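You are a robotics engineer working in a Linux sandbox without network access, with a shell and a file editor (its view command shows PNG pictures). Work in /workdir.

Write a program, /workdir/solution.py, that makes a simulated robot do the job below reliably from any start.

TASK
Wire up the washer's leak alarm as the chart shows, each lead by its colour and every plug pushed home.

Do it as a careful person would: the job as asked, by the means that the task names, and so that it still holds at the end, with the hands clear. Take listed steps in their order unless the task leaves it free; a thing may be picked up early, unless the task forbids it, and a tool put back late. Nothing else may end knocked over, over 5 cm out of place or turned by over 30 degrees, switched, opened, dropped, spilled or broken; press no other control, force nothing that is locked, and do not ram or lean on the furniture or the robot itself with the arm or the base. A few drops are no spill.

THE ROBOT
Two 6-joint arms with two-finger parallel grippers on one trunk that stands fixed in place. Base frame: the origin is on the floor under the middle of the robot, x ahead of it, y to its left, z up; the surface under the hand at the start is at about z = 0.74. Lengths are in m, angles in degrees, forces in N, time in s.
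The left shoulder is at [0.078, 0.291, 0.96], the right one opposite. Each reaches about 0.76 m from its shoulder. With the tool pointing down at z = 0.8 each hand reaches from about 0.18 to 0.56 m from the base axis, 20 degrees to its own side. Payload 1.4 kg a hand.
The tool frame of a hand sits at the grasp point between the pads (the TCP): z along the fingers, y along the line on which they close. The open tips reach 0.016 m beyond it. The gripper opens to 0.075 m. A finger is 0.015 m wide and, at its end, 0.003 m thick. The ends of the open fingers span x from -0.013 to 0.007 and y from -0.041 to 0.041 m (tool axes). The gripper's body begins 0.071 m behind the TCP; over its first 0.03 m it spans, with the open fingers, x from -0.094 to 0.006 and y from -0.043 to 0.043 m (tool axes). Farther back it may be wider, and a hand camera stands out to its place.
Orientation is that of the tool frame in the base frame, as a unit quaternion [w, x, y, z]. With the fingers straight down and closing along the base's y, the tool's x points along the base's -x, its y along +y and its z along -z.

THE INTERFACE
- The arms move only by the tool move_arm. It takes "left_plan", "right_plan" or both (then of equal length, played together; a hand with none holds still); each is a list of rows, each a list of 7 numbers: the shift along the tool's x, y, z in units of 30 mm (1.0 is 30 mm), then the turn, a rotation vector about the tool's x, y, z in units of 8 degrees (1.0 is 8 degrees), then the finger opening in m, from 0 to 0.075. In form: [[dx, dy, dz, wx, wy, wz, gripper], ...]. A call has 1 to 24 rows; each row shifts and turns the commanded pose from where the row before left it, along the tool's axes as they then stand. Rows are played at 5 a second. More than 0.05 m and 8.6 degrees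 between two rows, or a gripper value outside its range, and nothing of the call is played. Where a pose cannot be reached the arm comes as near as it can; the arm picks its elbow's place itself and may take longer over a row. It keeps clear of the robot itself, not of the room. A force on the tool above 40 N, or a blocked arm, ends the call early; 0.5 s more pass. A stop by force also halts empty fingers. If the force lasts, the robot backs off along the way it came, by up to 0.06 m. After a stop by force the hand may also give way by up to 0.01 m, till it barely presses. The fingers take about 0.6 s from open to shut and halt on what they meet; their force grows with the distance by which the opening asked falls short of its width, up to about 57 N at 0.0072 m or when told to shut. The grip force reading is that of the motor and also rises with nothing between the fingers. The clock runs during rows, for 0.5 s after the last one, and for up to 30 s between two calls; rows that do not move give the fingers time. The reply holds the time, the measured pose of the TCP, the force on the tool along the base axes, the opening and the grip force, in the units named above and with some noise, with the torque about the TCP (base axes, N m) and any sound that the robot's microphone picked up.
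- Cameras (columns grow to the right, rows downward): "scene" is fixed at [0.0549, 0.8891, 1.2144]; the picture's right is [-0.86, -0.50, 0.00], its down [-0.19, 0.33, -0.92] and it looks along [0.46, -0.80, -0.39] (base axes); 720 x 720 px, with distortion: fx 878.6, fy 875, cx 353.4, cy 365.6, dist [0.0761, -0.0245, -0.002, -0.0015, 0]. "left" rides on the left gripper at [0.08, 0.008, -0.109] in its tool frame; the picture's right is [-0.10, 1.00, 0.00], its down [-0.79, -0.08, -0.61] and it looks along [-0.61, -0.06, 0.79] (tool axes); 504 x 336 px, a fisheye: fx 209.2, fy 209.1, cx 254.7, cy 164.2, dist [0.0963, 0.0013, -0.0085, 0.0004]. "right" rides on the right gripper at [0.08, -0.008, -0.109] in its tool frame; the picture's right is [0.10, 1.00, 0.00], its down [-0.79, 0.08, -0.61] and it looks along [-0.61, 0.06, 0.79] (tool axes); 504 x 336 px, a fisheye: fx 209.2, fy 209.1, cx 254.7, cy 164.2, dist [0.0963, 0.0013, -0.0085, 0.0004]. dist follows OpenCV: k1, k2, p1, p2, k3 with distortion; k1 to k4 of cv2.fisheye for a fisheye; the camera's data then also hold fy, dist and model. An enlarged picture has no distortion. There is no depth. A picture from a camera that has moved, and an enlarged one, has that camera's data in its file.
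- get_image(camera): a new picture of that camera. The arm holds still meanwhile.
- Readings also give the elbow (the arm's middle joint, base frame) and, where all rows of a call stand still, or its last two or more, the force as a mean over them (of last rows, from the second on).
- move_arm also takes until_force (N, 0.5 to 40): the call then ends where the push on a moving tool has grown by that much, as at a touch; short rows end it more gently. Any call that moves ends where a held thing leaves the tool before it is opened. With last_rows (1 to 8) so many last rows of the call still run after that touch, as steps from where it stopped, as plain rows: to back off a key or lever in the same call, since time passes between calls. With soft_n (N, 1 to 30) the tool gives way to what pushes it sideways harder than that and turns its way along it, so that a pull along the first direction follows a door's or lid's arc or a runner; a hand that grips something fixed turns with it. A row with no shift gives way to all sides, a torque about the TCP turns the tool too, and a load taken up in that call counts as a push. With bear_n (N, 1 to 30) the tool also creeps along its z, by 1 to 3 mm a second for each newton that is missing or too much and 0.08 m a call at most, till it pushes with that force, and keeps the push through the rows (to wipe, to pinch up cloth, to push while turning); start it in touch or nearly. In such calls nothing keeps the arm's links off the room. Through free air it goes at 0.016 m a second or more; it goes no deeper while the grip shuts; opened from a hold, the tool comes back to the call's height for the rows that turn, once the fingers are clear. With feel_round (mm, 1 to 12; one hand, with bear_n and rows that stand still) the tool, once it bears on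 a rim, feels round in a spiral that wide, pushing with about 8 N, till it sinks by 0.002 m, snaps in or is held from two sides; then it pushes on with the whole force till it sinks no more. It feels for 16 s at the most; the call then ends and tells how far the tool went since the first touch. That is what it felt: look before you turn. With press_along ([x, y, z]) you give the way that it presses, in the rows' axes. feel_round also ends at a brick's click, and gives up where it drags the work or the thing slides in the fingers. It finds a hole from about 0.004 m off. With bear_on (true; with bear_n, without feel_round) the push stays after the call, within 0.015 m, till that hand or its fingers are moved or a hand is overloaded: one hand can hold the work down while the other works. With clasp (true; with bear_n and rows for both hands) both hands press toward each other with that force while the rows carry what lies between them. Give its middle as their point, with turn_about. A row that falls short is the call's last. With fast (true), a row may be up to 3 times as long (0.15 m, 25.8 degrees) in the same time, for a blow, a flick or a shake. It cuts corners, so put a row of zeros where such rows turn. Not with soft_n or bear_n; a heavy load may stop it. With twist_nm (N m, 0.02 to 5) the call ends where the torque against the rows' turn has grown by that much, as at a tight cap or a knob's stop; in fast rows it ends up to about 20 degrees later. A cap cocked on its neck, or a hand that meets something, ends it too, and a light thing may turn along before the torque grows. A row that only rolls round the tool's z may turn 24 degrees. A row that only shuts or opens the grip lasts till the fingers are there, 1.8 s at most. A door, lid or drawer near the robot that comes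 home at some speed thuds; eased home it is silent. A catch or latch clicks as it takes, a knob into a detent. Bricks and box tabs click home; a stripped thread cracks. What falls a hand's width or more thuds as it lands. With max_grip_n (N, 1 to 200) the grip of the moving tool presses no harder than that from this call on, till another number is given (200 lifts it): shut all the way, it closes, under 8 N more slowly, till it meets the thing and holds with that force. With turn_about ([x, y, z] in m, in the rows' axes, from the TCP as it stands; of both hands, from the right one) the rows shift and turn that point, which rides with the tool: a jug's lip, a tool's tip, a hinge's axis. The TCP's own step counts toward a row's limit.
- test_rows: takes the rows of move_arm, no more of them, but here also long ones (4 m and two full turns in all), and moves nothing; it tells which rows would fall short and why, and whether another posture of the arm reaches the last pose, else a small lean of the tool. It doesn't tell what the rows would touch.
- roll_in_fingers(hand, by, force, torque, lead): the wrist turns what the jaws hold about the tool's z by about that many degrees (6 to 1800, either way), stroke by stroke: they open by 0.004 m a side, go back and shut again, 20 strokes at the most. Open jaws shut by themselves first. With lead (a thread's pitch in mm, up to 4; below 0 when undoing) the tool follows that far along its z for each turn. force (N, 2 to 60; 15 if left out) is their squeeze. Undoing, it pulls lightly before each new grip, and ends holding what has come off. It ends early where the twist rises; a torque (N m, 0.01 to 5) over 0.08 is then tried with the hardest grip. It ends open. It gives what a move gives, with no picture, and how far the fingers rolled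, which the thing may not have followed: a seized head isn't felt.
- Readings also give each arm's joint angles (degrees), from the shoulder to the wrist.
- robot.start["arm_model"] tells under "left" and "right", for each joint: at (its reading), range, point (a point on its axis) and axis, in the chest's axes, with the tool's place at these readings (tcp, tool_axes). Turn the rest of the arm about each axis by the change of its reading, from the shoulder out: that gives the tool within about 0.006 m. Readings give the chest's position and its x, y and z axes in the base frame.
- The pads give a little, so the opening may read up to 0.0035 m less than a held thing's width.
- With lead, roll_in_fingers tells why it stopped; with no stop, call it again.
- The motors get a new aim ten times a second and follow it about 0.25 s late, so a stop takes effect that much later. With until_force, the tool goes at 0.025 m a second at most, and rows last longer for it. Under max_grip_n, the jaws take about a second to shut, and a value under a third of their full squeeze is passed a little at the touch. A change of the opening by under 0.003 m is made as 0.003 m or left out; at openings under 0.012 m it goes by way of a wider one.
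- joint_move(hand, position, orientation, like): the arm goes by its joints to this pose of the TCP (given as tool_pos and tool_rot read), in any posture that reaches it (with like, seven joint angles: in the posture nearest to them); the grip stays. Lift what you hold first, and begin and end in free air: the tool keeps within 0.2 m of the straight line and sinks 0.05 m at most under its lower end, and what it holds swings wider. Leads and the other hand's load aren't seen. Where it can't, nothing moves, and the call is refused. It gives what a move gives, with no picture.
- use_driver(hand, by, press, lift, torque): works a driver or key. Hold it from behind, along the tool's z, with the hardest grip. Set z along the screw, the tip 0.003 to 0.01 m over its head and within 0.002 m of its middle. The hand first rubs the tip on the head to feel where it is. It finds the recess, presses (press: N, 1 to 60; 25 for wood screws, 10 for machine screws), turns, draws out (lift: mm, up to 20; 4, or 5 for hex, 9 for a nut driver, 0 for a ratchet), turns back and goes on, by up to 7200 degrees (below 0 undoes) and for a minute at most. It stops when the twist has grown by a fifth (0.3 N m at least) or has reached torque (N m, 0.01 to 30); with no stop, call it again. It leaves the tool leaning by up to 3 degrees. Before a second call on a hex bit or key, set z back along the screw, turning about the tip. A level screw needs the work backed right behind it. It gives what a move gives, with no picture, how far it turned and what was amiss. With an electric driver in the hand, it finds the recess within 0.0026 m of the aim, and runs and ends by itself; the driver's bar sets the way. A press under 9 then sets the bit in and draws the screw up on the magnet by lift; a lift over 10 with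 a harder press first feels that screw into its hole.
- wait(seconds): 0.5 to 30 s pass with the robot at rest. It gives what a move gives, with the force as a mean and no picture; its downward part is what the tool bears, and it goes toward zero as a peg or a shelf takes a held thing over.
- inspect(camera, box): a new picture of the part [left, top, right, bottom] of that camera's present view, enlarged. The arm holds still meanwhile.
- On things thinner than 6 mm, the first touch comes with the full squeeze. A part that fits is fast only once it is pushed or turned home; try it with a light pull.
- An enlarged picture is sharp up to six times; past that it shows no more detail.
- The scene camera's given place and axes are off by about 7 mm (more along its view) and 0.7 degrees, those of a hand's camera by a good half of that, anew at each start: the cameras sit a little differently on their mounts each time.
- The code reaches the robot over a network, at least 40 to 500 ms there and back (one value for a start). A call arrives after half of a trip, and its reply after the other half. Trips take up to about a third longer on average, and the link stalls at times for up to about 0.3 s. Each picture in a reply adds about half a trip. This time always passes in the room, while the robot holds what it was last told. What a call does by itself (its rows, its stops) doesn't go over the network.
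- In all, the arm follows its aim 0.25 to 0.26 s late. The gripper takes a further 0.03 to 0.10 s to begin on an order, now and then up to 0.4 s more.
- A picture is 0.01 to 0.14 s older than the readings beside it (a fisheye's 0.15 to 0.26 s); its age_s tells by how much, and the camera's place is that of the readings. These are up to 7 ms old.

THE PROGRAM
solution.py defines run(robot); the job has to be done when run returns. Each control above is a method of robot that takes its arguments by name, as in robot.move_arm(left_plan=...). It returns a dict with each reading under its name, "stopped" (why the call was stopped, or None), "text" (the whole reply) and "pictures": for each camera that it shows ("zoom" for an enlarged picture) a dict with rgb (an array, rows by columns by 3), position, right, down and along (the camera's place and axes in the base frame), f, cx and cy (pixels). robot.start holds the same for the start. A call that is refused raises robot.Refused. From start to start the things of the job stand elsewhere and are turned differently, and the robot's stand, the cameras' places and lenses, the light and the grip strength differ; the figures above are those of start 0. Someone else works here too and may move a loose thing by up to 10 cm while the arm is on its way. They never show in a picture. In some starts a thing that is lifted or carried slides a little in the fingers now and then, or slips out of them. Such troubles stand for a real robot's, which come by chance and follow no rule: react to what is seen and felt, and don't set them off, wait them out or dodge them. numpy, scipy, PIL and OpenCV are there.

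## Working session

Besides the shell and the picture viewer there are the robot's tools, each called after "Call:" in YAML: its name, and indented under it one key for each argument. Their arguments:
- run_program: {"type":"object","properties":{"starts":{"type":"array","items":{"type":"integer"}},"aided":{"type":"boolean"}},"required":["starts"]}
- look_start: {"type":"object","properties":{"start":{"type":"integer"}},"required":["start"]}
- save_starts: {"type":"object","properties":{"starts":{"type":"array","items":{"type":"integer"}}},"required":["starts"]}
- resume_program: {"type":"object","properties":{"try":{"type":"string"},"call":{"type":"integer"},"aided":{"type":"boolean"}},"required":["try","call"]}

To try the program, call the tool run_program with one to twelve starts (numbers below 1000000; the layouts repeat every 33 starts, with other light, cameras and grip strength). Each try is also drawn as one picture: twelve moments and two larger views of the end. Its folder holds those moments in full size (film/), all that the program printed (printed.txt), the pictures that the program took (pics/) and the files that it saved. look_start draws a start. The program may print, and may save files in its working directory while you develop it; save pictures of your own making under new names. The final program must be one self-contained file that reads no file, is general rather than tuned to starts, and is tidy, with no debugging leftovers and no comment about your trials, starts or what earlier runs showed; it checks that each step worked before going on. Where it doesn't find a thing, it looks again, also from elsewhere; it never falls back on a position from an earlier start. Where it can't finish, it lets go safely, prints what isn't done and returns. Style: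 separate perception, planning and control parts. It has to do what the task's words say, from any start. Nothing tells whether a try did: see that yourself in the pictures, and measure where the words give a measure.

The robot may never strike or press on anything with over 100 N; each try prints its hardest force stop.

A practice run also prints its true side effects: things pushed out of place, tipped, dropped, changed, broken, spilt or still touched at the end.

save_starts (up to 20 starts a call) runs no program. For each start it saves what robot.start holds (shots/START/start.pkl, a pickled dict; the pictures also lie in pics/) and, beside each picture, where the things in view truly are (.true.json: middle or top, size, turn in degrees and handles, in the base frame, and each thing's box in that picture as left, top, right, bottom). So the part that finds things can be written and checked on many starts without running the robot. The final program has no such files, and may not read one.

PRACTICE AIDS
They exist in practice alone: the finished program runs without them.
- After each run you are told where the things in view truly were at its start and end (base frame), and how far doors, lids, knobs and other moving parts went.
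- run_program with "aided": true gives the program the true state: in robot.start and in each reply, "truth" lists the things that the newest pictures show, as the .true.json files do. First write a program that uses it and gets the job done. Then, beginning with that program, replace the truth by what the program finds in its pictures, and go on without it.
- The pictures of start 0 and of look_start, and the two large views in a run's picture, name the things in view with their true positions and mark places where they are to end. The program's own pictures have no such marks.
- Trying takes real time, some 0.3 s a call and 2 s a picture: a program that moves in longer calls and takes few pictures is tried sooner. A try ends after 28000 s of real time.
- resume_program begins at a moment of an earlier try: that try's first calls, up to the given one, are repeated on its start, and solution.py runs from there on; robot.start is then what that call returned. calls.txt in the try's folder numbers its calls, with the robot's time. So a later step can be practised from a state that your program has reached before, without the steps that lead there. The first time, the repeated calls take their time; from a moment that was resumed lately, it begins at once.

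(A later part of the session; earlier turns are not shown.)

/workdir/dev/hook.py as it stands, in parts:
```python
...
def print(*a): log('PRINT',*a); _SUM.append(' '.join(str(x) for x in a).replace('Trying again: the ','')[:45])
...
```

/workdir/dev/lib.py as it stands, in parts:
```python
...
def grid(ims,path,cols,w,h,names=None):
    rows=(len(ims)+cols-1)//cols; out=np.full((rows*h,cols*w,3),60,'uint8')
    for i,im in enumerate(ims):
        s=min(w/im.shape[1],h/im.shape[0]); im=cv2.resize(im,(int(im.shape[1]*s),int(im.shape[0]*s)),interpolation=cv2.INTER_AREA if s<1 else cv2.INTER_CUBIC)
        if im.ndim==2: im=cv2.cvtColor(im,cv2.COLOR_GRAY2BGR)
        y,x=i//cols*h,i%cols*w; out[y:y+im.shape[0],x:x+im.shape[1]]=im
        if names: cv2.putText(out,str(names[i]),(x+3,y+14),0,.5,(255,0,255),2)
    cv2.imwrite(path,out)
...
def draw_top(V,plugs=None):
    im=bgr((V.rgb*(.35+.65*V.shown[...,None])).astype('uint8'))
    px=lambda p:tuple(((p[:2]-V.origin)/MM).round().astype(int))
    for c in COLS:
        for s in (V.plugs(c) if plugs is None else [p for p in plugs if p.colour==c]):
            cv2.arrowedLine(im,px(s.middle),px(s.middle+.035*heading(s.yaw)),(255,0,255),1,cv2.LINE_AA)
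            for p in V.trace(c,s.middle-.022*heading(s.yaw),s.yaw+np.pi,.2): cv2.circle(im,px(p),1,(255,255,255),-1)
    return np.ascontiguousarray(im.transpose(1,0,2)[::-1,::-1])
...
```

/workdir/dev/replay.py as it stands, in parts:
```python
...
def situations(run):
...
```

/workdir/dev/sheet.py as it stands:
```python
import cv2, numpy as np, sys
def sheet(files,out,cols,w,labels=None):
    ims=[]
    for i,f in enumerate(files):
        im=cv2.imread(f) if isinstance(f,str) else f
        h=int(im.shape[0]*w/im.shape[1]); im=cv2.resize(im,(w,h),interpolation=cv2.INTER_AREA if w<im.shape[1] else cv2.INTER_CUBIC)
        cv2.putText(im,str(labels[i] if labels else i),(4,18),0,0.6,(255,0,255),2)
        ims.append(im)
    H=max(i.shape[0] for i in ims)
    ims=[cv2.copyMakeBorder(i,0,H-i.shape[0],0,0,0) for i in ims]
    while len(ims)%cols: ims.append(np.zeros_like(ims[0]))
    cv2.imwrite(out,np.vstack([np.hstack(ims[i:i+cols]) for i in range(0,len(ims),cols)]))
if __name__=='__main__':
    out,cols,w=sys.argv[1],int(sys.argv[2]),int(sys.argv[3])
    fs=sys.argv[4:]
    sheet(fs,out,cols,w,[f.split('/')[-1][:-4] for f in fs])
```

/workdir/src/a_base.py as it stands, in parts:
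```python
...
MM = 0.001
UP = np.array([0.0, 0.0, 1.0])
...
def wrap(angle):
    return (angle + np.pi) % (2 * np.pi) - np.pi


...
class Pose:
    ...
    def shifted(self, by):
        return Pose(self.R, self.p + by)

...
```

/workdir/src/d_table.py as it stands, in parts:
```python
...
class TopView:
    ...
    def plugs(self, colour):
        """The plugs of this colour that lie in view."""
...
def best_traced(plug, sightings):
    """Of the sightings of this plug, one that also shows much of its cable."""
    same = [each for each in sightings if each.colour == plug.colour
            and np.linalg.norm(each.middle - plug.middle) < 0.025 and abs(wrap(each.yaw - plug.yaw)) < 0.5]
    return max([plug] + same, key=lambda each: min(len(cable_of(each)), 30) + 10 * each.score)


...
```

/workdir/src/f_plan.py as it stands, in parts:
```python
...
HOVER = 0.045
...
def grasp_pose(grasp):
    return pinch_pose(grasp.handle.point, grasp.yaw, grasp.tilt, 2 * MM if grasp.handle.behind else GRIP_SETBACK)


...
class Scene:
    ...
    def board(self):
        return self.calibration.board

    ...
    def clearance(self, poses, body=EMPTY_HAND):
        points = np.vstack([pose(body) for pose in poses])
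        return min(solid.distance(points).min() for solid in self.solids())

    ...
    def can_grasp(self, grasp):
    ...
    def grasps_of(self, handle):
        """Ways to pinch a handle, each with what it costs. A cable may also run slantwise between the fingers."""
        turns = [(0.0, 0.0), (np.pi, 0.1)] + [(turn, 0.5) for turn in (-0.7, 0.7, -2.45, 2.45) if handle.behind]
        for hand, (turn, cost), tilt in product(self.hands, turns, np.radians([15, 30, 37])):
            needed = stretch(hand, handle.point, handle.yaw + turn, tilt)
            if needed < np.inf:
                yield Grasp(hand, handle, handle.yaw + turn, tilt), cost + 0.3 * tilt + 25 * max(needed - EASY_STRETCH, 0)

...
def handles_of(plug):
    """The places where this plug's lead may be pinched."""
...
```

```bash
cd /workdir; cat src/a_base.py src/b_model.py src/e_kin.py src/g_arm.py
```

```text
"""Wires up the washer's leak alarm: every lead goes into its two sockets and is pushed home."""
import re
from collections import Counter, namedtuple
from contextlib import suppress
from itertools import combinations, product

import cv2
import numpy as np
from scipy.optimize import least_squares, linear_sum_assignment
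from scipy.spatial.transform import Rotation

MM = 0.001
UP = np.array([0.0, 0.0, 1.0])

# ======================================================================================
# Geometry
# ======================================================================================


def unit(v):
    return v / np.linalg.norm(v, axis=-1, keepdims=True)


def rot(vector):
    return cv2.Rodrigues(np.asarray(vector, float))[0]


def rotvec(matrix):
    return Rotation.from_matrix(matrix).as_rotvec()


def heading(yaw):
    return np.stack([np.cos(yaw), np.sin(yaw), np.zeros_like(yaw)], -1)


def yaw_of(vector):
    return np.arctan2(vector[..., 1], vector[..., 0])


def wrap(angle):
    return (angle + np.pi) % (2 * np.pi) - np.pi


def patch(xs, ys, mirrored=True):
    """Points (m) on a small grid given in mm, on both sides of the x axis if mirrored."""
    return np.array([(x, s * y, 0) for x in xs for y in ys for s in ((1, -1) if mirrored else (1,))]) * MM


class Pose:
    """A rigid frame: axes R (as columns) and origin p."""

    def __init__(self, R=None, p=None):
        self.R = np.eye(3) if R is None else np.array(R, float)
        self.p = np.zeros(3) if p is None else np.array(p, float)

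    def __matmul__(self, other):
        return Pose(self.R @ other.R, self.R @ other.p + self.p)

    def __call__(self, points):
        return np.asarray(points) @ self.R.T + self.p

    @property
    def inv(self):
        return Pose(self.R.T, -self.R.T @ self.p)

    def shifted(self, by):
        return Pose(self.R, self.p + by)

    def nudged(self, step):
        """Turned about its own origin by step[:3] and shifted by step[3:], in the outer axes."""
        return Pose(rot(step[:3]) @ self.R, self.p + step[3:])

    def minus(self, other):
        return np.r_[rotvec(self.R @ other.R.T), self.p - other.p]


class Solid:
    """A box, given by its lower and upper corner (mm) in a frame."""

    def __init__(self, pose, corners):
        self.pose, (self.low, self.high) = pose, np.asarray(corners) * MM

    def lattice(self, spacing):
        """Points that fill the box, its corners among them."""
        axes = [np.linspace(a, b, int((b - a) / spacing) + 2) for a, b in zip(self.low, self.high)]
        return self.pose(np.stack(np.meshgrid(*axes), -1).reshape(-1, 3))

    def distance(self, points):
        local = self.pose.inv(points)
        beyond = np.maximum(self.low - local, local - self.high)
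        return np.linalg.norm(np.maximum(beyond, 0), axis=-1) + np.minimum(beyond.max(-1), 0)


def tool_axes(yaw, tilt):
    """Jaws level and across the heading yaw, fingers tilted forward from straight down."""
    z = np.sin(tilt) * heading(yaw) - np.cos(tilt) * UP
    y = heading(yaw + np.pi / 2)
    return np.column_stack([np.cross(y, z), y, z])


class Picture:
    """A camera picture; points are given in the camera's frame (right, down, along)."""

    def __init__(self, data):
        self.rgb = np.asarray(data["rgb"], np.uint8)
        axes = np.column_stack([data["right"], data["down"], data["along"]])
        self.read = Pose(Rotation.from_matrix(axes).as_matrix(), data["position"])
        self.focal = np.array([data["f"], data.get("fy", data["f"])], float)
        self.centre = np.array([data["cx"], data["cy"]], float)
        self.dist = data.get("dist")
        self.fisheye = data.get("model") == "fisheye"
        self.pose = self.read

    def pixels(self, points):
        x, y, z = np.moveaxis(np.asarray(points, float), -1, 0)
        if self.fisheye:
            r = np.maximum(np.hypot(x, y), 1e-9)
            t = np.arctan2(r, z)
            k = self.dist
            s = t * (1 + t**2 * (k[0] + t**2 * (k[1] + t**2 * (k[2] + t**2 * k[3])))) / r
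            s = np.where(t < 1.15, s, 1e3 / r)
            a, b = x * s, y * s
        else:
            z = np.maximum(z, 1e-4)
            a, b = x / z, y / z
            if self.dist is not None:
                k1, k2, p1, p2, k3 = self.dist
                r2 = np.minimum(a * a + b * b, 1.0)
                s = 1 + r2 * (k1 + r2 * (k2 + r2 * k3))
                a, b = (a * s + 2 * p1 * a * b + p2 * (r2 + 2 * a * a),
                        b * s + p1 * (r2 + 2 * b * b) + 2 * p2 * a * b)
        return np.stack([a, b], -1) * self.focal + self.centre

    def inside(self, uv, margin=0):
        h, w = self.rgb.shape[:2]
        return ((uv >= margin) & (uv <= np.array([w, h]) - 1 - margin)).all(-1)


def sample(image, uv):
    uv = np.clip(uv, -1e4, 1e4).astype(np.float32)
    return cv2.remap(image, uv[..., 0], uv[..., 1], cv2.INTER_LINEAR, borderMode=cv2.BORDER_REPLICATE)


# ======================================================================================
# What the things look like (sizes in mm)
# ======================================================================================
# Board frame: x into the front faces, y to the left along the row, z up; the origin is
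# the controller's middle socket.

Socket = namedtuple("Socket", "y bore label text_z text_height face ink letters")
SOCKETS = {
    "cold valve": Socket(223.7, 2.23, "COLDVALVE", 22.9, 6.6, 110, 200, [
        (-26.3, 6.1), (-19.3, 6.6), (-12.6, 5.0), (-6.6, 5.9), (2.3, 5.9), (8.2, 6.1), (14.6, 5.0), (19.7, 6.0),
        (26.1, 5.4)]),
    "hot valve": Socket(143.1, 2.23, "HOTVALVE", 22.9, 7.6, 110, 200, [
        (-26.2, 6.5), (-18.2, 7.5), (-10.7, 6.4), (-1.0, 6.9), (5.8, 7.1), (13.1, 5.6), (19.0, 7.0), (26.3, 6.1)]),
    "controller cold": Socket(80.0, 2.23, "COLD", 22.9, 8.6, 205, 60, [
        (-13.2, 7.9), (-4.2, 8.5), (4.7, 6.3), (12.7, 7.6)]),
    "controller hot": Socket(40.0, 2.23, "HOT", 22.9, 11.2, 205, 60, [
        (-11.6, 9.4), (0.5, 11.2), (11.8, 9.5)]),
    "controller siren": Socket(0.0, 2.23, "SIREN", 22.9, 7.9, 205, 60, [
        (-14.2, 6.8), (-8.7, 1.6), (-2.8, 7.2), (5.2, 6.5), (13.0, 6.8)]),
    "controller sensor": Socket(-40.0, 2.23, "SENSOR", 22.9, 5.9, 205, 60, [
        (-15.2, 5.0), (-9.5, 4.7), (-3.7, 5.0), (2.1, 5.0), (8.1, 5.8), (14.5, 5.2)]),
    "controller power": Socket(-80.0, 3.20, "POWER", 22.9, 6.4, 205, 60, [
        (-14.4, 5.2), (-7.8, 6.3), (-0.1, 8.6), (7.6, 5.2), (13.9, 5.5)]),
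    "siren": Socket(-143.5, 2.23, "SIREN", 22.9, 11.2, 135, 60, [
        (-19.6, 9.6), (-11.8, 2.3), (-3.5, 10.1), (7.7, 9.1), (18.7, 9.5)]),
    "battery": Socket(-221.9, 3.20, "BATTERY", 22.9, 9.2, 62, 200, [
        (-25.5, 8.1), (-16.2, 8.7), (-8.4, 7.9), (-0.3, 7.9), (8.1, 7.6), (17.2, 8.3), (25.8, 8.1)]),
    "sensor": Socket(-300.5, 2.23, "SENSOR", 22.9, 9.9, 215, 60, [
        (-25.9, 8.4), (-16.1, 8.0), (-6.1, 8.4), (3.8, 8.4), (14.3, 9.9), (25.3, 8.8)]),
}

# Plug frame: x along the pin, the origin in the middle of the body's front.
BODY_RADIUS, BODY_LENGTH = 6.9, 27.0
PLUG_PROFILE = [(0.0, 6.1), (-0.7, 6.9), (-25.6, 6.9), (-26.6, 6.5), (-27.0, 5.6)]
RELIEF_PROFILE = [(-27.0, 4.1), (-36.0, 2.7)]
PIN_LENGTH = {"blue": 14.0, "red": 14.0, "yellow": 14.0, "green": 14.0, "black": 10.0}
COLOURS = list(PIN_LENGTH)
CABLE_LENGTH = 0.37  # in m

# Finger frame (the tool's axes): the outer edge of a finger's back as (thickness, z), the corners of a
# finger as (x, distance from its pad, z), and the other parts of the hand as boxes.
FINGER_BACK = 6.0
FINGER_TIP = np.array([4.0, 0.0, 20.7]) * MM  # in m: the point that meets the table
FINGER_EDGE = [(2.75, 14.0), (7.5, -10.5), (12.5, -21.0)]
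FINGER_CORNERS = np.array([(x, y, z) for front, thickness, z in [(-8, 2.8, 20.7), (-33, 8, -12), (-48, 16, -29),
                                                                 (-94, 30, -50), (-94, 30, -71)]
                           for x in (FINGER_BACK, front) for y in (0, thickness)])
HAND_PARTS = np.array([
    [(-94, -72, -105), (8, 72, -58)],  # slides
    [(-78, -34, -230), (-8, 34, -105)],  # wrist
    [(58, -28, -135), (104, 28, -95)],  # camera
], float)
FINGER_SHIFT = np.array([1.0, -0.6, -10.0])  # of this frame from the one that the arm reports

TABLE_Z = 0.74
SOCKET_HEIGHT = 38.0
BOARD_PARTS = np.array([
    [(-11, -354, -38), (72, 279, -25)],  # base plate
    [(0, -334, -26), (62, 257, 36)],  # housings
    [(10, 105, 35), (52, 270, 70)],  # valve bodies
    [(6, -170, 35), (56, -117, 50)],  # horn
    [(6, -327, 35), (56, -274, 46)],  # probe
], float)

# Chart frame: x into the sheet, y to its left, z up along it; the origin is in the middle of its lower edge.
CHART_LEAN = np.radians(26.8)
CHART_SOLID = [(-25, -225, 0), (100, 225, 310)]
CHART_ROWS = 55.5 + 39.7 * np.arange(5)
LINK_ENDS = (83.0, -64.0)
CHART_COLUMNS = [(143.7, 86.0), (-133.7, 103.0)]  # the controller's and the devices': middle, widest word
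WORD_HEIGHT = 18.0


# ======================================================================================
# Planning: kinematics
# ======================================================================================

JOINTS = [0, 1, 3, 4, 5, 6]
STIFFNESS = np.array([80.0, 80.0, 80.0, 10.0, 10.0, 10.0])  # N m per radian
ELBOW = 2
TRUNK_FRONT = 0.162  # how far ahead of the base a hand camera has to stay when it is low


class Chain:
    """The six joints of an arm as the motors report them (base frame, radians)."""

    def __init__(self, start, side):
        model = start["arm_model"][side]
        chest = Pose(np.transpose(start["chest axes"]), start["chest position"])
        self.at = np.radians(np.array(model["at"])[JOINTS])
        self.limits = np.radians(np.array(model["range"])[JOINTS])
        self.points = chest(np.array(model["point"])[JOINTS])
        self.axes = unit(np.array(model["axis"])[JOINTS] @ chest.R.T)
        self.tool = Pose(Rotation.from_matrix(chest.R @ np.transpose(model["tool_axes"])).as_matrix(),
                         chest(model["tcp"]))
        self.shoulder = self.points[0]

    def links(self, q):
        pose, axes, points = Pose(), [], []
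        for axis, point, angle in zip(self.axes, self.points, q - self.at):
            axes.append(pose.R @ axis)
            points.append(pose(point))
            turn = rot(axis * angle)
            pose = pose @ Pose(turn, point - turn @ point)
        return pose @ self.tool, np.array(axes), np.array(points)

    def pose(self, q):
        return self.links(q)[0]

    def slopes(self, q, point=None):
        """The tool's pose, and its turn and a point's shift for each joint."""
        pose, axes, points = self.links(q)
        return pose, np.r_[axes.T, np.cross(axes, (pose.p if point is None else point) - points).T]

    def guess(self, pose):
        """Joint angles of the right posture for a pose."""
        away = pose.p - self.shoulder
        azimuth, yaw = np.arctan2(away[1], away[0]), np.arctan2(-pose.R[0, 1], pose.R[1, 1])
        return np.array([-azimuth, 0.6, 1.7, 0.5, np.pi / 2, np.clip(wrap(yaw - azimuth), -2.0, 2.0)])

    def solve(self, pose, near=None, margin=0.05):
        """Joint angles for a pose, at least margin from their limits; None where there are none."""
        q = self.guess(pose) if near is None else near
        for _ in range(40):
            now, slopes = self.slopes(q)
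            miss = pose.minus(now)
            if np.abs(miss).max() < 1e-5:
                return q if self.allows(q, margin) else None
            step = np.linalg.solve(slopes.T @ slopes + 1e-7 * np.eye(6), slopes.T @ miss)
            q = np.clip(q + step * min(1.0, 0.4 / np.abs(step).max()), *(self.limits + [-0.02, 0.02]).T)
        return None

    def allows(self, q, margin):
        return bool(((q > self.limits[:, 0] + margin) & (q < self.limits[:, 1] - margin)).all())


class Hand:
    """Where an arm's fingers and camera truly are for given joint readings."""

    DOUBT = np.r_[np.radians([1.5] * 6), np.radians([1.5] * 3), [3 * MM] * 3]

    def __init__(self, start, side):
        self.side, self.chain = side, Chain(start, side)
        self.mount = self.chain.tool.inv @ Picture(start["pictures"][side]).read
        self.fingers = self.mount.inv @ Pose(p=FINGER_SHIFT * MM)  # in the camera
        self.errors = np.zeros(12)  # of the joint readings, and of the gripper on the wrist

    def offset(self, errors):
        return Pose(p=FINGER_SHIFT * MM).nudged(errors[6:])

    def pose(self, q, errors=None):
        errors = self.errors if errors is None else errors
        return self.chain.pose(q + errors[:6]) @ self.offset(errors)

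    def camera(self, q, errors=None):
        return self.pose(q, errors) @ self.fingers.inv

    def solve(self, pose, near=None, margin=0.05):
        """Joint readings at which the fingers have this pose, or None."""
        q = self.chain.solve(pose @ self.offset(self.errors).inv, None if near is None else near + self.errors[:6], 0)
        return q - self.errors[:6] if q is not None and self.chain.allows(q - self.errors[:6], margin) else None

    def posture(self, pose, margin, least_bend):
        """Like solve, but with the elbow bent by at least so many degrees: a stretched arm steers badly."""
        q = self.solve(pose, margin=margin)
        return q if q is not None and np.degrees(q[ELBOW]) > least_bend else None

    def trunk_gap(self, q):
        """How far the camera of a hand near the table is from where the robot would refuse to go."""
        corners = Solid(self.chain.pose(q) @ Pose(p=FINGER_SHIFT * MM), HAND_PARTS[-1]).lattice(1.0)
        return (corners[:, 0] + 0.3 * (corners[:, 2] - 0.8)).min() - TRUNK_FRONT

    def strain(self, q, point, force):
        """How far the soft joints have to be commanded beyond q to press with a force at a point."""
        return self.chain.slopes(q + self.errors[:6], point)[1][3:].T @ force / STIFFNESS

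    def line(self, q_from, q_to, step):
        """Joint readings along a straight line of the fingers, in steps of at most this length."""
        a, b = self.pose(q_from), self.pose(q_to)
        count = int(np.ceil(max(np.linalg.norm(b.p - a.p) / step, np.abs(q_to - q_from).max() / (3.5 * step), 1)))
        path = []
        for share in np.arange(1, count) / count:
            q = q_from + share * (q_to - q_from)
            straight = self.solve(Pose(self.pose(q).R, a.p + share * (b.p - a.p)), q, 0.02)
            path.append(q if straight is None else straight)
        return path + [q_to]


class Calibration:
    """Estimates the board's place and both hands' errors together, from sightings of the board's front."""

    SLOP = np.r_[np.radians([0.5] * 3), [1.5 * MM] * 3]

    def __init__(self, hands, place):
        self.hands = hands
        self.state = np.r_[place[:2], TABLE_Z + SOCKET_HEIGHT * MM, 0.0, np.zeros(12 * len(hands))]
        self.spread = np.diag(np.r_[0.05, 0.05, 0.3 * MM, 0.3, np.tile(Hand.DOUBT, len(hands))] ** 2)

    @property
    def board(self):
        return self.board_of(self.state)

    @staticmethod
    def board_of(state):
        return Pose(rot(UP * state[3]), state[:3])

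    def expected(self, hand, q, state):
        errors = state[4:].reshape(-1, 12)[self.hands.index(hand)]
        return hand.camera(q, errors).inv @ self.board_of(state)

    def update(self, hand, q, fit):
        """Takes in a sighting and returns the board's best pose in that camera; None if it is implausible."""
        noise = np.linalg.inv(fit.information + np.diag([1.0] * 3 + [10.0] * 3)) * 4
        state = self.state
        for _ in range(2):
            expected = self.expected(hand, q, state)
            slopes = np.column_stack([self.expected(hand, q, state + step).minus(expected) / 1e-5
                                      for step in np.eye(len(state)) * 1e-5])
            lever = np.eye(6)
            lever[3:, :3] = np.cross(np.eye(3), expected.p - hand.fingers.p).T
            total = slopes @ self.spread @ slopes.T + lever @ np.diag(self.SLOP**2) @ lever.T + noise
            surprise = fit.board.minus(expected) + slopes @ (state - self.state)
            weighed = np.linalg.solve(total, surprise)
            state = self.state + self.spread @ slopes.T @ weighed
        if surprise @ weighed > 150:
            return None
        self.state = state
        self.spread = self.spread - self.spread @ slopes.T @ np.linalg.solve(total, slopes @ self.spread)
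        for each, errors in zip(self.hands, state[4:].reshape(-1, 12)):
            each.errors = errors
        return fit.board.nudged(-noise @ weighed)


# ======================================================================================
# Control
# ======================================================================================

ROW_SHIFT, ROW_TURN, MOST_ROWS = 0.03, np.radians(8), 24
WIDE_OPEN = 0.075
MOST_SAG = np.radians(1.5)
FRICTION = np.radians([0.17, 0.75, 0.4, 0.5, 0.4, 0.35])  # how far a joint trails its command


class Setback(Exception):
    """A step did not work out; the job goes on from a new look."""


class Stopped(Setback):
    """The robot ended a move early."""


class Missed(Setback):
    """A held plug is not in its socket."""


class Arm:
    """Moves one arm in terms of its joint readings and takes its pictures."""

    def __init__(self, robot, side):
        self.robot, self.side = robot, side
        self.hand = Hand(robot.start, side)
        self.chain, self.sounds = self.hand.chain, []
        self.note(robot.start)
        self.aim, self.opening = self.q, WIDE_OPEN
        self.sag, self.friction = np.zeros(6), FRICTION.copy()
        self.lens = Picture(robot.start["pictures"][side])
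        self.gain = white_balance(self.lens)

    @property
    def pose(self):
        return self.hand.pose(self.q)

    @property
    def snapped(self):
        return self.sounds[-1:] == ["snap"]

    def note(self, reply):
        q = np.radians(np.array(reply[self.side + "_joint angles"])[JOINTS])
        pose, slopes = self.chain.slopes(q)
        self.q = q + np.linalg.pinv(slopes[3:]) @ (np.array(reply[self.side + "_tool_pos"]) - pose.p)
        self.width = reply[self.side + "_gripper_width"]

    def call(self, control, **arguments):
        """Uses one of the robot's controls and notes what was heard meanwhile."""
        try:
            reply = control(**arguments)
        except self.robot.Refused as refusal:
            raise Setback(f"the robot refused: {refusal}") from refusal
        for line in reply["text"].splitlines():
            if line.startswith("heard"):
                self.sounds += re.findall("snap|pop", line.replace("click", "snap"))
        return reply

    def rows(self, path):
        """The rows that lead the command through these joint angles, with the angles reached by each."""
        rows, q, pose = [], self.aim, self.chain.pose(self.aim)
        for goal in path:
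            whole = self.chain.pose(goal).minus(pose)
            count = int(max(np.linalg.norm(whole[3:]) / 0.046, np.linalg.norm(whole[:3]) / ROW_TURN)) + 1
            for q_next in np.linspace(q, goal, count + 1)[1:]:
                following = self.chain.pose(q_next)
                step = pose.inv @ following
                rows.append((np.r_[step.p / ROW_SHIFT, rotvec(step.R) / ROW_TURN, self.opening].tolist(), q_next))
                q, pose = q_next, following
        return rows

    def follow(self, path):
        """Plays the commands. Raises Stopped if the robot ends the move early."""
        rows = self.rows(path)
        for first in range(0, len(rows), MOST_ROWS):
            part = rows[first:first + MOST_ROWS]
            reply = self.call(self.robot.move_arm, **{self.side + "_plan": [row for row, _ in part]})
            self.note(reply)
            self.aim = part[-1][1]
            if reply["stopped"]:
                self.restart("now the measured one" in reply["stopped"])
                raise Stopped(reply["stopped"].split(";")[0])
            if "out of reach" in reply["text"]:
                self.restart(False)
                raise Stopped(f"the {self.side} arm fell short")

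    def restart(self, known):
        """Makes the command equal to where the arm is."""
        self.aim = self.q
        if not known:
            pose, like = self.chain.pose(self.q), np.insert(np.degrees(self.q), 2, 0.0)
            self.note(self.call(self.robot.joint_move, hand=self.side, position=pose.p.tolist(), like=like.tolist(),
                                orientation=np.roll(Rotation.from_matrix(pose.R).as_quat(), 1).tolist()))

    def lead(self, q_from, q_to):
        """How far the command has to run ahead for the joints to come from one place to the other."""
        change = q_to - q_from
        return np.where(np.abs(change) > np.radians(0.07), self.sag + self.friction * np.sign(change),
                        np.clip(self.aim - self.q, self.sag - self.friction, self.sag + self.friction))

    def move(self, goals, step=0.035, rest=0, free=True):
        """Goes in straight lines through these joint readings; free says that nothing is touched at the end."""
        path = [self.q]
        for goal in goals:
            path += self.hand.line(path[-1], goal, step)
        commands = [b + self.lead(a, b) for a, b in zip(path, path[1:])]
        before, way = self.q, np.sign(path[-1] - path[-2])
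        self.follow(commands + commands[-1:] * rest)
        lag = self.aim - self.q
        if free and np.abs(lag - self.sag).max() > np.radians(6):
            self.restart(False)
            raise Setback(f"the {self.side} arm did not get where it was sent")
        if free:
            moved = np.abs(self.q - before) > np.radians(0.25)
            surprise = np.where(moved, lag - self.sag - self.friction * way, 0.0)
            self.friction = np.clip(self.friction + 0.1 * surprise * way, 0.4 * FRICTION, 2.5 * FRICTION)
            sag = np.clip(self.sag + 0.5 * surprise, lag - 1.3 * self.friction, lag + 1.3 * self.friction)
            self.sag = np.clip(sag, -MOST_SAG, MOST_SAG)

    def joints(self, pose):
        q = self.hand.solve(pose, self.q, 0.02)
        if q is None:
            q = self.hand.solve(pose, None, 0.02)
        if q is None:
            raise Setback(f"a place is out of the {self.side} arm's reach")
        return q

    def reach(self, *poses, **options):
        self.move([self.joints(pose) for pose in poses], **options)

    def settle(self, pose, tolerance, tries=4, step=0.012):
        """Corrects until the fingers are within tolerance (along the base axes) of the pose."""
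        for _ in range(tries):
            if (np.abs(self.pose.p - pose.p) < tolerance).all():
                break
            self.reach(pose, step=step, rest=1)

    def press(self, steps, point, direction):
        """Passes through poses, each with a force along a direction at a point of the finger frame."""
        commands, q = [], self.q
        for pose, force in steps:
            before, q = q, self.joints(pose)
            commands.append(q + self.sag + self.friction * np.sign(q - before) * (force == 0)
                            + self.hand.strain(q, pose(point), force * direction))
        if not all(self.chain.allows(command, 0.0) for command in commands):
            raise Setback(f"the {self.side} arm cannot press so hard there")
        self.follow(commands)

    def grip(self, opening):
        if opening and not self.opening:
            with suppress(Stopped):
                self.follow([self.q] * 2)  # the robot forgets a pending push as the fingers open
            self.aim = self.q
        self.opening = opening
        for _ in range(3):
            with suppress(Stopped):
                return self.follow([self.aim] * 2)
        raise Setback(f"the {self.side} fingers are hindered")

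    def look(self, points=None, margin=4):
        """An enlarged picture that shows these points (base frame) as far as possible, or else the whole view."""
        height, width = self.lens.rgb.shape[:2]
        box = [0, 0, width, height]
        if points is not None:
            uv = self.lens.pixels(self.hand.camera(self.q).inv(points))
            low, high = np.clip([uv.min(0) - margin, uv.max(0) + margin], 0, [width, height])
            half = np.minimum(np.maximum((high - low) / 2, max(42, 0.2 * (high - low).max())), [width / 2, height / 2])
            middle = np.clip((low + high) / 2, half, [width, height] - half)
            box = [int(v) for v in np.r_[middle - half, middle + half]]
        picture = Picture(self.call(self.robot.inspect, camera=self.side, box=box)["pictures"]["zoom"])
        picture.q = self.chain.solve(picture.read @ self.hand.mount.inv, self.q, -1.0)
        picture.pose = self.hand.camera(picture.q)
        picture.balanced = balanced(picture.rgb, self.gain)
        picture.fingers, picture.opening = self.hand.fingers, self.width
        return picture
```

```bash
cd /workdir; ls runs/043_start23 | head -30; cat dev/lib.py; cat dev/brief.sh dev/pics.py; ls shots | head -50
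```

```text
calls.txt
film
film.png
log.pkl
log.txt
pics
printed.txt
solution.py
state116press_home.pkl
state122step.pkl
state135enter.pkl
state26step.pkl
state284step.pkl
state296enter.pkl
state311press_home.pkl
state317step.pkl
state329enter.pkl
state351press_home.pkl
state369step.pkl
state37enter.pkl
state383enter.pkl
state409press_home.pkl
state427step.pkl
state443step.pkl
state455enter.pkl
state487press_home.pkl
state493step.pkl
state504step.pkl
state506step.pkl
state529enter.pkl
import glob,pickle,sys,time
exec(''.join(open(f).read() for f in sorted(glob.glob('/workdir/src/*.py'))))
np.set_printoptions(precision=4, suppress=True, linewidth=170)
sys.path.insert(0,'/workdir/dev')
from sheet import sheet
def bgr(im): return cv2.cvtColor(np.ascontiguousarray(im),cv2.COLOR_RGB2BGR)
def ypr(R): return Rotation.from_matrix(R).as_euler('ZYX',degrees=True).round(2)
def draw_plug(P,plug,im=None,col=(0,255,255),k=2):
    im=cv2.resize(bgr(P.rgb),None,fx=k,fy=k,interpolation=cv2.INTER_CUBIC) if im is None else im
    pts,_=plug_outline(P,plug)
    for u in P.pixels(plug(pts)): cv2.circle(im,tuple(((u+.5)*k*16-8).round().astype(int)),16,col,-1,cv2.LINE_AA,4)
    u=P.pixels(plug([.014,0,0])); cv2.drawMarker(im,tuple(((u+.5)*k).astype(int)),(255,0,255),cv2.MARKER_CROSS,10)
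    return im
def revive(d):
    P=Picture.__new__(Picture); P.__dict__.update(d)
    for k in ('read','pose','fingers'): setattr(P,k,Pose(*d[k]))
    return P
def load_survey(path):
    S=pickle.load(open(path,'rb')); out={}
    for k,d in S.items():
        if k in('start','state'): out[k]=d; continue
        side='left' if k.startswith('left') else 'right'
        P=out[k]=revive(d); P.side=side
        P.balanced=balanced(P.rgb,white_balance(Picture(S['start']['pictures'][side])))
    return out
def up(P): return bgr(P.balanced.astype('uint8'))[::-1,::-1].copy()
def grid(ims,path,cols,w,h,names=None):
    rows=(len(ims)+cols-1)//cols; out=np.full((rows*h,cols*w,3),60,'uint8')
    for i,im in enumerate(ims):
        s=min(w/im.shape[1],h/im.shape[0]); im=cv2.resize(im,(int(im.shape[1]*s),int(im.shape[0]*s)),interpolation=cv2.INTER_AREA if s<1 else cv2.INTER_CUBIC)
        if im.ndim==2: im=cv2.cvtColor(im,cv2.COLOR_GRAY2BGR)
        y,x=i//cols*h,i%cols*w; out[y:y+im.shape[0],x:x+im.shape[1]]=im
        if names: cv2.putText(out,str(names[i]),(x+3,y+14),0,.5,(255,0,255),2)
    cv2.imwrite(path,out)
COLS={'blue':(255,80,0),'red':(0,0,255),'yellow':(0,200,255),'green':(0,160,0),'black':(0,0,0)}
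def draw_top(V,plugs=None):
    im=bgr((V.rgb*(.35+.65*V.shown[...,None])).astype('uint8'))
    px=lambda p:tuple(((p[:2]-V.origin)/MM).round().astype(int))
    for c in COLS:
        for s in (V.plugs(c) if plugs is None else [p for p in plugs if p.colour==c]):
            cv2.arrowedLine(im,px(s.middle),px(s.middle+.035*heading(s.yaw)),(255,0,255),1,cv2.LINE_AA)
            for p in V.trace(c,s.middle-.022*heading(s.yaw),s.yaw+np.pi,.2): cv2.circle(im,px(p),1,(255,255,255),-1)
    return np.ascontiguousarray(im.transpose(1,0,2)[::-1,::-1])
class Run:
    def __init__(s,name):
        s.dir=glob.glob(f'/workdir/runs/{name}')[0]; s.start,s.log,s.state=pickle.load(open(s.dir+'/log.pkl','rb'))
        s.files=sorted(glob.glob(s.dir+'/pics/*zoom.png'),key=lambda f:int(f.split('/')[-1].split('_')[0])); s.meta={e[2]:e for e in s.log if e[0]=='look'}; s.off=len(s.files)-len(s.meta)
    def pic(s,n):
        _,call,_,side,gain,d=s.meta[n]; P=Picture.__new__(Picture); P.__dict__.update({k:s.un(v) for k,v in d.items()})
        P.rgb=cv2.imread(s.files[n-1+s.off])[...,::-1].copy(); P.balanced=balanced(P.rgb,gain); P.side=side; P.call=call; return P
    def un(s,o):
        if isinstance(o,tuple):
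            if o[0]=='pose': return Pose(o[1],o[2])
            if o[0]=='pic': return s.pic(o[1])
            if o[0]=='solid': return Solid(Pose(o[1],o[2]),o[3])
        if isinstance(o,list): return [s.un(v) for v in o]
        if isinstance(o,dict): return {k:s.un(v) for k,v in o.items()}
        return o
    def calls(s,name,pics=None):
        def ser(a):
            for v in a:
                if isinstance(v,tuple) and v[0]=='pic': return v[1]
                if isinstance(v,list) and ser(v): return ser(v)
        for e in s.log:
            if e[0]==name and (pics is None or ser(e[2]) in pics): yield ser(e[2]),s.un(e[2]),s.un(e[3])
def crop_plug(P,plug,k=2,half=30):
    im=draw_plug(P,plug,k=k); c=P.pixels(plug([-.012,0,0]))*k; h=int(half*MM*P.focal[0]/plug.p[2]*k)
    return cv2.getRectSubPix(im,(2*h,2*h),tuple(map(float,c)))[::-1,::-1].copy()
#!/bin/sh
# brief view of a run's log
grep -E "${2:-=====|grip w|sight_seat|wiggle|PRINT|ROBOT|measure_gap|Error}" /workdir/runs/$1/log.txt | cut -c1-${3:-125} | sed -E 's/ +/ /g; s/sight_seat //'
exec(open('/workdir/dev/lib.py').read())
R=Run(sys.argv[1]); ns=[int(a) for a in sys.argv[2:]]
c=min(len(ns),5 if len(ns)>8 else 4); w=1600//max(c,3)
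grid([up(R.pic(n)) for n in ns],'view/a.png',c,w,w,ns)
0
1
10
11
12
13
14
15
16
17
18
19
2
20
21
22
23
24
25
26
27
28
29
3
30
31
32
4
5
6
7
8
9
```

```bash
cd /workdir; ls shots/23/pics; cat > dev/t33.py <<'E'
import json,glob,numpy as np
for s in range(33):
    f=glob.glob(f'/workdir/shots/{s}/pics/*scene.true.json')[0]
    T=json.load(open(f)); T=T['things'] if isinstance(T,dict) else T
    if s==0: print([t['name'] for t in T]); print(T[0])
    b=[t for t in T if 'controller' in t['name']]
    out=f'{s:2d} '
    if b: out+=f"ctl {b[0]['centre'][0]:.2f},{b[0]['centre'][1]:.2f} "
    for c in('red','black'):
        out+=c+' '+' '.join(f"({t['centre'][0]:.2f},{t['centre'][1]:.2f} {t['yaw']+90:.0f})" for t in T if t['name']==c+' plug')+' '
    print(out)
E
python dev/t33.py
```

```text
000_left.json
000_left.png
000_left.true.json
000_right.json
000_right.png
000_right.true.json
000_scene.json
000_scene.png
000_scene.true.json
['blue lead', 'blue plug', 'blue plug', 'red lead', 'red plug', 'red plug', 'yellow lead', 'yellow plug', 'yellow plug', 'green lead', 'green plug', 'green plug', 'black lead', 'black plug', 'black plug']
{'name': 'blue lead', 'centre': [0.24, 0.174, 0.743], 'corners': [[0.185, 0.213, 0.742], [0.173, 0.154, 0.741], [0.32, 0.115, 0.747], [0.335, 0.205, 0.747]], 'top_z': 0.747, 'box': [462, 490, 624, 586]}
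 0 red (0.52,0.46 -18) (0.49,0.37 -18) black (0.66,-0.30 11) (0.68,-0.39 11) 
 1 red (0.43,0.48 13) (0.45,0.40 13) black (0.70,-0.21 -16) (0.68,-0.30 -16) 
 2 red (0.56,0.55 34) (0.62,0.47 34) black (0.46,-0.30 31) (0.51,-0.38 31) 
 3 red (0.49,0.42 -13) (0.47,0.33 -13) black (0.70,-0.33 34) (0.75,-0.41 34) 
 4 red (0.76,0.48 -36) (0.71,0.40 -36) black (0.50,-0.27 7) (0.51,-0.36 7) 
 5 red (0.66,0.45 13) (0.68,0.36 13) black (0.54,-0.31 -25) (0.50,-0.39 -25) 
 6 red (0.63,0.48 -20) (0.59,0.40 -20) black (0.66,-0.32 -18) (0.63,-0.40 -18) 
 7 red (0.71,0.47 4) (0.71,0.38 4) black (0.68,-0.22 14) (0.70,-0.31 14) 
 8 red (0.68,0.52 24) (0.71,0.44 24) black (0.48,-0.18 13) (0.50,-0.27 13) 
 9 red (0.52,0.48 -20) (0.48,0.40 -20) black (0.47,-0.24 15) (0.49,-0.33 15) 
10 red (0.47,0.40 36) (0.52,0.33 36) black (0.62,-0.37 -32) (0.57,-0.45 -31) 
11 red (0.65,0.54 21) (0.68,0.46 21) black (0.59,-0.27 28) (0.63,-0.35 28) 
12 red (0.54,0.55 15) (0.56,0.47 15) black (0.60,-0.26 20) (0.64,-0.35 20) 
13 red (0.60,0.45 16) (0.62,0.36 16) black (0.57,-0.36 -13) (0.55,-0.45 -13) 
14 red (0.63,0.52 -15) (0.61,0.43 -15) black (0.63,-0.29 21) (0.66,-0.38 21) 
15 red (0.40,0.53 37) (0.46,0.46 37) black (0.64,-0.25 -15) (0.62,-0.34 -15) 
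16 red (0.50,0.49 -21) (0.47,0.40 -21) black (0.67,-0.32 13) (0.69,-0.41 13) 
17 red (0.63,0.47 -32) (0.58,0.39 -32) black (0.43,-0.31 1) (0.43,-0.40 1) 
18 red (0.60,0.40 31) (0.65,0.33 31) black (0.40,-0.24 38) (0.45,-0.31 38) 
19 red (0.66,0.45 16) (0.68,0.36 16) black (0.46,-0.26 30) (0.51,-0.33 30) 
20 red (0.54,0.44 -33) (0.49,0.36 -33) black (0.48,-0.40 -35) (0.43,-0.47 -35) 
21 red (0.67,0.51 -38) (0.61,0.44 -38) black (0.67,-0.25 -14) (0.65,-0.34 -14) 
22 red (0.50,0.50 -32) (0.45,0.42 -32) black (0.58,-0.33 8) (0.59,-0.42 8) 
23 red (0.66,0.25 20) (0.69,0.16 20) black (0.63,-0.39 -10) (0.61,-0.48 -10) 
24 red (0.64,0.38 -16) (0.61,0.29 -16) black (0.62,-0.38 27) (0.67,-0.46 27) 
25 red (0.55,0.57 -17) (0.52,0.49 -17) black (0.64,-0.27 -32) (0.59,-0.35 -32) 
26 red (0.58,0.46 -24) (0.55,0.37 -24) black (0.65,-0.35 -17) (0.62,-0.43 -17) 
27 red (0.52,0.46 -16) (0.50,0.37 -16) black (0.61,-0.34 -1) (0.61,-0.43 -1) 
28 red (0.60,0.43 -39) (0.55,0.36 -39) black (0.67,-0.29 -6) (0.67,-0.38 -6) 
29 red (0.66,0.39 5) (0.66,0.30 5) black (0.42,-0.24 18) (0.45,-0.33 18) 
30 red (0.55,0.50 -12) (0.53,0.41 -12) black (0.53,-0.36 -23) (0.49,-0.45 -23) 
31 red (0.72,0.47 6) (0.73,0.38 6) black (0.66,-0.33 35) (0.71,-0.40 35) 
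32 red (0.74,0.44 -18) (0.71,0.35 -18) black (0.63,-0.22 33) (0.68,-0.30 33) 
```

Call:
look_start:
  start: 23

```text
clock: 0.0
left_tool_pos: [0.2884, 0.4229, 1.0138]
left_tool_rot: [-0.005, -0.004, 1.0, 0.007]
left_wrist_force: [0.7, -0.8, 0.0]
left_moment: [-0.01, 0.02, 0.01]
left_gripper_width: 0.0751
left_gripper_force: 0.1
left_joint angles: [-23.8, 6.4, 0.0, 90.2, 83.6, 91.0, -23.3]
left_elbow: [0.1049, 0.3202, 1.2222]
right_tool_pos: [0.3258, -0.2233, 0.9935]
right_tool_rot: [0.003, -0.002, 1.0, 0.006]
right_wrist_force: [-0.8, -0.3, 0.5]
right_moment: [0.02, 0.03, 0.0]
right_gripper_width: 0.0751
right_gripper_force: 0.1
right_joint angles: [13.7, 9.8, 0.0, 90.8, 78.8, 89.4, 13.5]
right_elbow: [0.123, -0.285, 1.2199]
chest position: [0.0001, 0.0001, 0.9601]
chest axes: [[1.0, 0.0, 0.0], [0.0, 1.0, 0.0], [0.0, 0.0, 1.0]]
pictures: runs/044_start23/pics/000_scene.png, runs/044_start23/pics/000_right.png, runs/044_start23/pics/000_left.png
```

View /workdir/runs/044_start23/pics/000_scene.png

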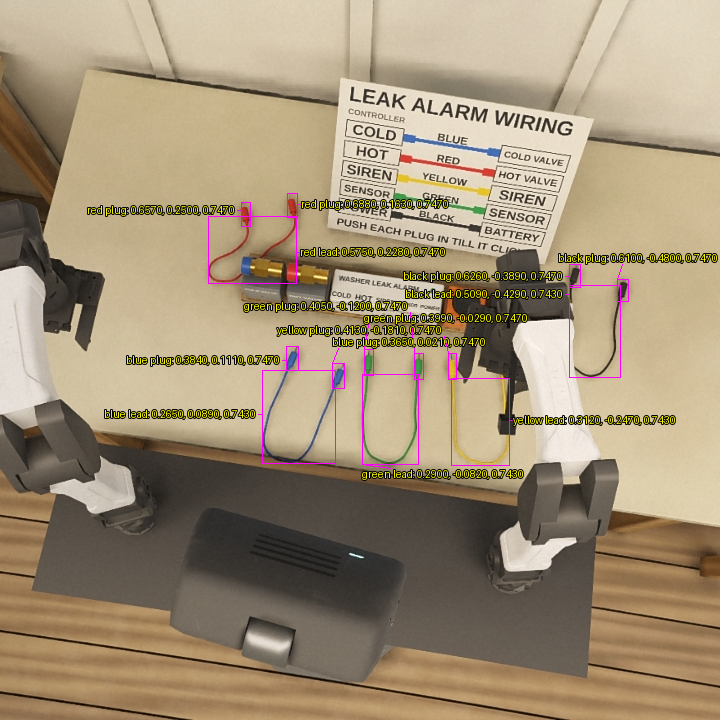

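```bash
cd /workdir; cat > dev/t34.py <<'E'
import sys; sys.argv[0]='x'
exec(open('/workdir/dev/replay.py').read())
k=0; ims=[]
for c,t,J,colour in situations('043_start23'):
    if not t.startswith('PRINT'): continue
    k+=1
    if k>3: break
    ims+=[draw_top(v) for v in J.scene.views[:3]]
    print(c,len(J.scene.views),J.scene.board.p,J.scene.plugged)
grid(ims[:6],'view/a.png',3,460,460)
E
python dev/t34.py
```

```text
504 1 [ 0.4876 -0.0436  0.778 ] {'cold valve': True, 'controller cold': True, 'sensor': True, 'controller sensor': True, 'siren': True, 'controller siren': True}
506 1 [ 0.4876 -0.0436  0.778 ] {'cold valve': True, 'controller cold': True, 'sensor': True, 'controller sensor': True, 'siren': True, 'controller siren': True}
636 1 [ 0.487  -0.0442  0.778 ] {'cold valve': True, 'controller cold': True, 'sensor': True, 'controller sensor': True, 'siren': True, 'controller siren': True, 'controller power': True, 'battery': True}
```

View /workdir/view/a.png

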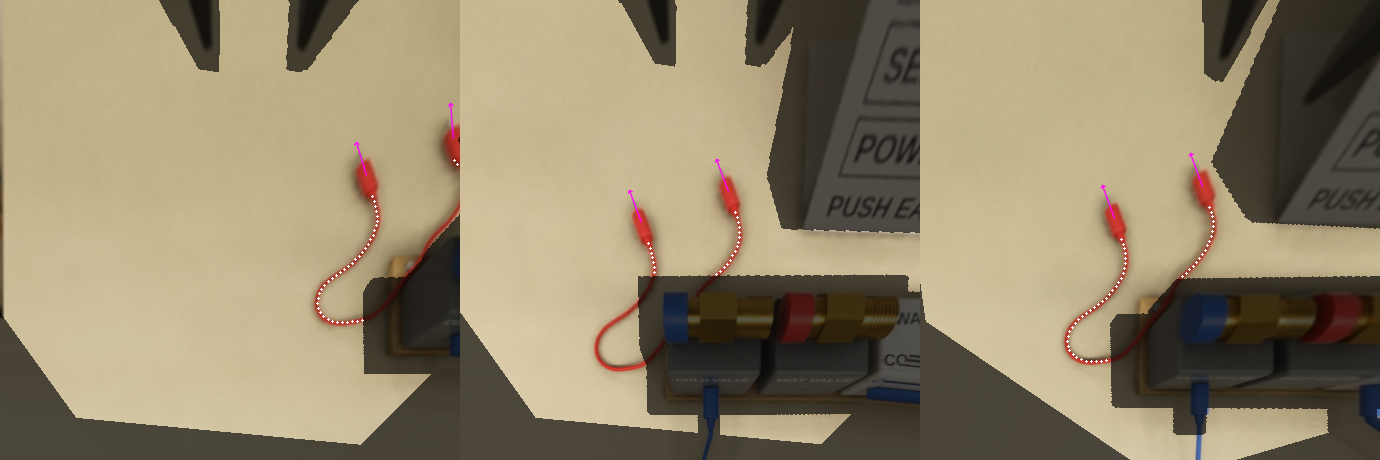

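```bash
cd /workdir; cat > dev/t35.py <<'E'
import sys; sys.argv[0]='x'
exec(open('/workdir/dev/replay.py').read())
for c,t,J,colour in situations('043_start23'):
    if not t.startswith('PRINT'): continue
    S=J.scene; plugs=[best_traced(p,J.fresh) for p in J.plugs(colour)]
    for h in handles_of(plugs[0]):
        row=[]
        for g,e in S.grasps_of(h):
            if g.hand.side!='left': continue
            pose=grasp_pose(g); way=[pose.shifted(s*HOVER*UP) for s in (0,.5,1)]
            row.append((round(S.clearance(way)/MM),round(np.degrees(wrap(g.yaw))),round(np.degrees(g.tilt)),S.can_grasp(g)))
        print(h.point[:2].round(3),round(np.degrees(h.yaw)),round(h.behind,3),sorted(row)[::-1][:3])
    break
E
python dev/t35.py
```

```text
[0.67 0.24] 16 0.0 [(-24, 16, 37, np.False_), (-24, 16, 30, False)]
[0.631 0.229] 5 0.04 [(-1, -36, 30, np.False_), (-9, -36, 37, np.False_), (-12, 5, 15, False)]
[0.621 0.23 ] -9 0.05 [(1, -49, 15, False), (-1, -49, 30, np.False_), (-5, -49, 37, np.False_)]
[0.612 0.232] -21 0.06 [(10, -21, 15, False), (0, -61, 37, np.False_), (-3, -61, 30, np.False_)]
[0.603 0.237] -31 0.07 [(0, -31, 15, False), (-5, -71, 37, np.False_), (-5, -71, 30, np.False_)]
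[0.595 0.243] -37 0.08 [(2, -77, 37, np.False_), (-1, 3, 30, np.False_), (-8, -77, 30, np.False_)]
[0.587 0.249] -44 0.09 [(1, -4, 15, np.False_), (-9, -44, 30, np.False_), (-11, -44, 15, np.False_)]
[0.58  0.256] -51 0.1 [(-3, -10, 15, np.False_), (-7, -51, 15, np.False_), (-9, -51, 30, np.False_)]
[0.574 0.264] -53 0.11 [(-2, -53, 37, np.False_), (-10, -13, 15, np.False_), (-11, -53, 30, np.False_)]
[0.568 0.273] -52 0.12 [(2, -52, 37, np.False_), (-5, -52, 30, np.False_), (-9, -52, 15, np.False_)]
[0.562 0.28 ] -43 0.13 [(2, -43, 37, np.False_), (-5, -43, 30, np.False_), (-8, -43, 15, np.False_)]
[0.554 0.286] -26 0.14 [(14, -66, 37, np.True_), (2, -66, 30, np.False_), (1, 15, 15, np.False_)]
[0.544 0.289] -2 0.15 [(2, -42, 37, np.False_), (1, 38, 15, np.False_), (-1, -42, 30, np.False_)]
[0.534 0.287] 26 0.16 [(-2, 26, 15, np.False_), (-9, -14, 37, np.False_), (-9, -14, 15, np.False_)]
[0.527 0.28 ] 54 0.17 [(-4, 54, 15, np.False_), (-7, 54, 30, np.False_), (-10, 14, 30, np.False_)]
[0.523 0.271] 78 0.18 [(5, -63, 37, np.False_), (-6, -63, 30, np.False_), (-10, 38, 15, np.False_)]
[0.523 0.261] 93 0.19 [(-6, 53, 15, np.False_), (-7, -48, 37, np.False_), (-12, -48, 30, np.False_)]
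```

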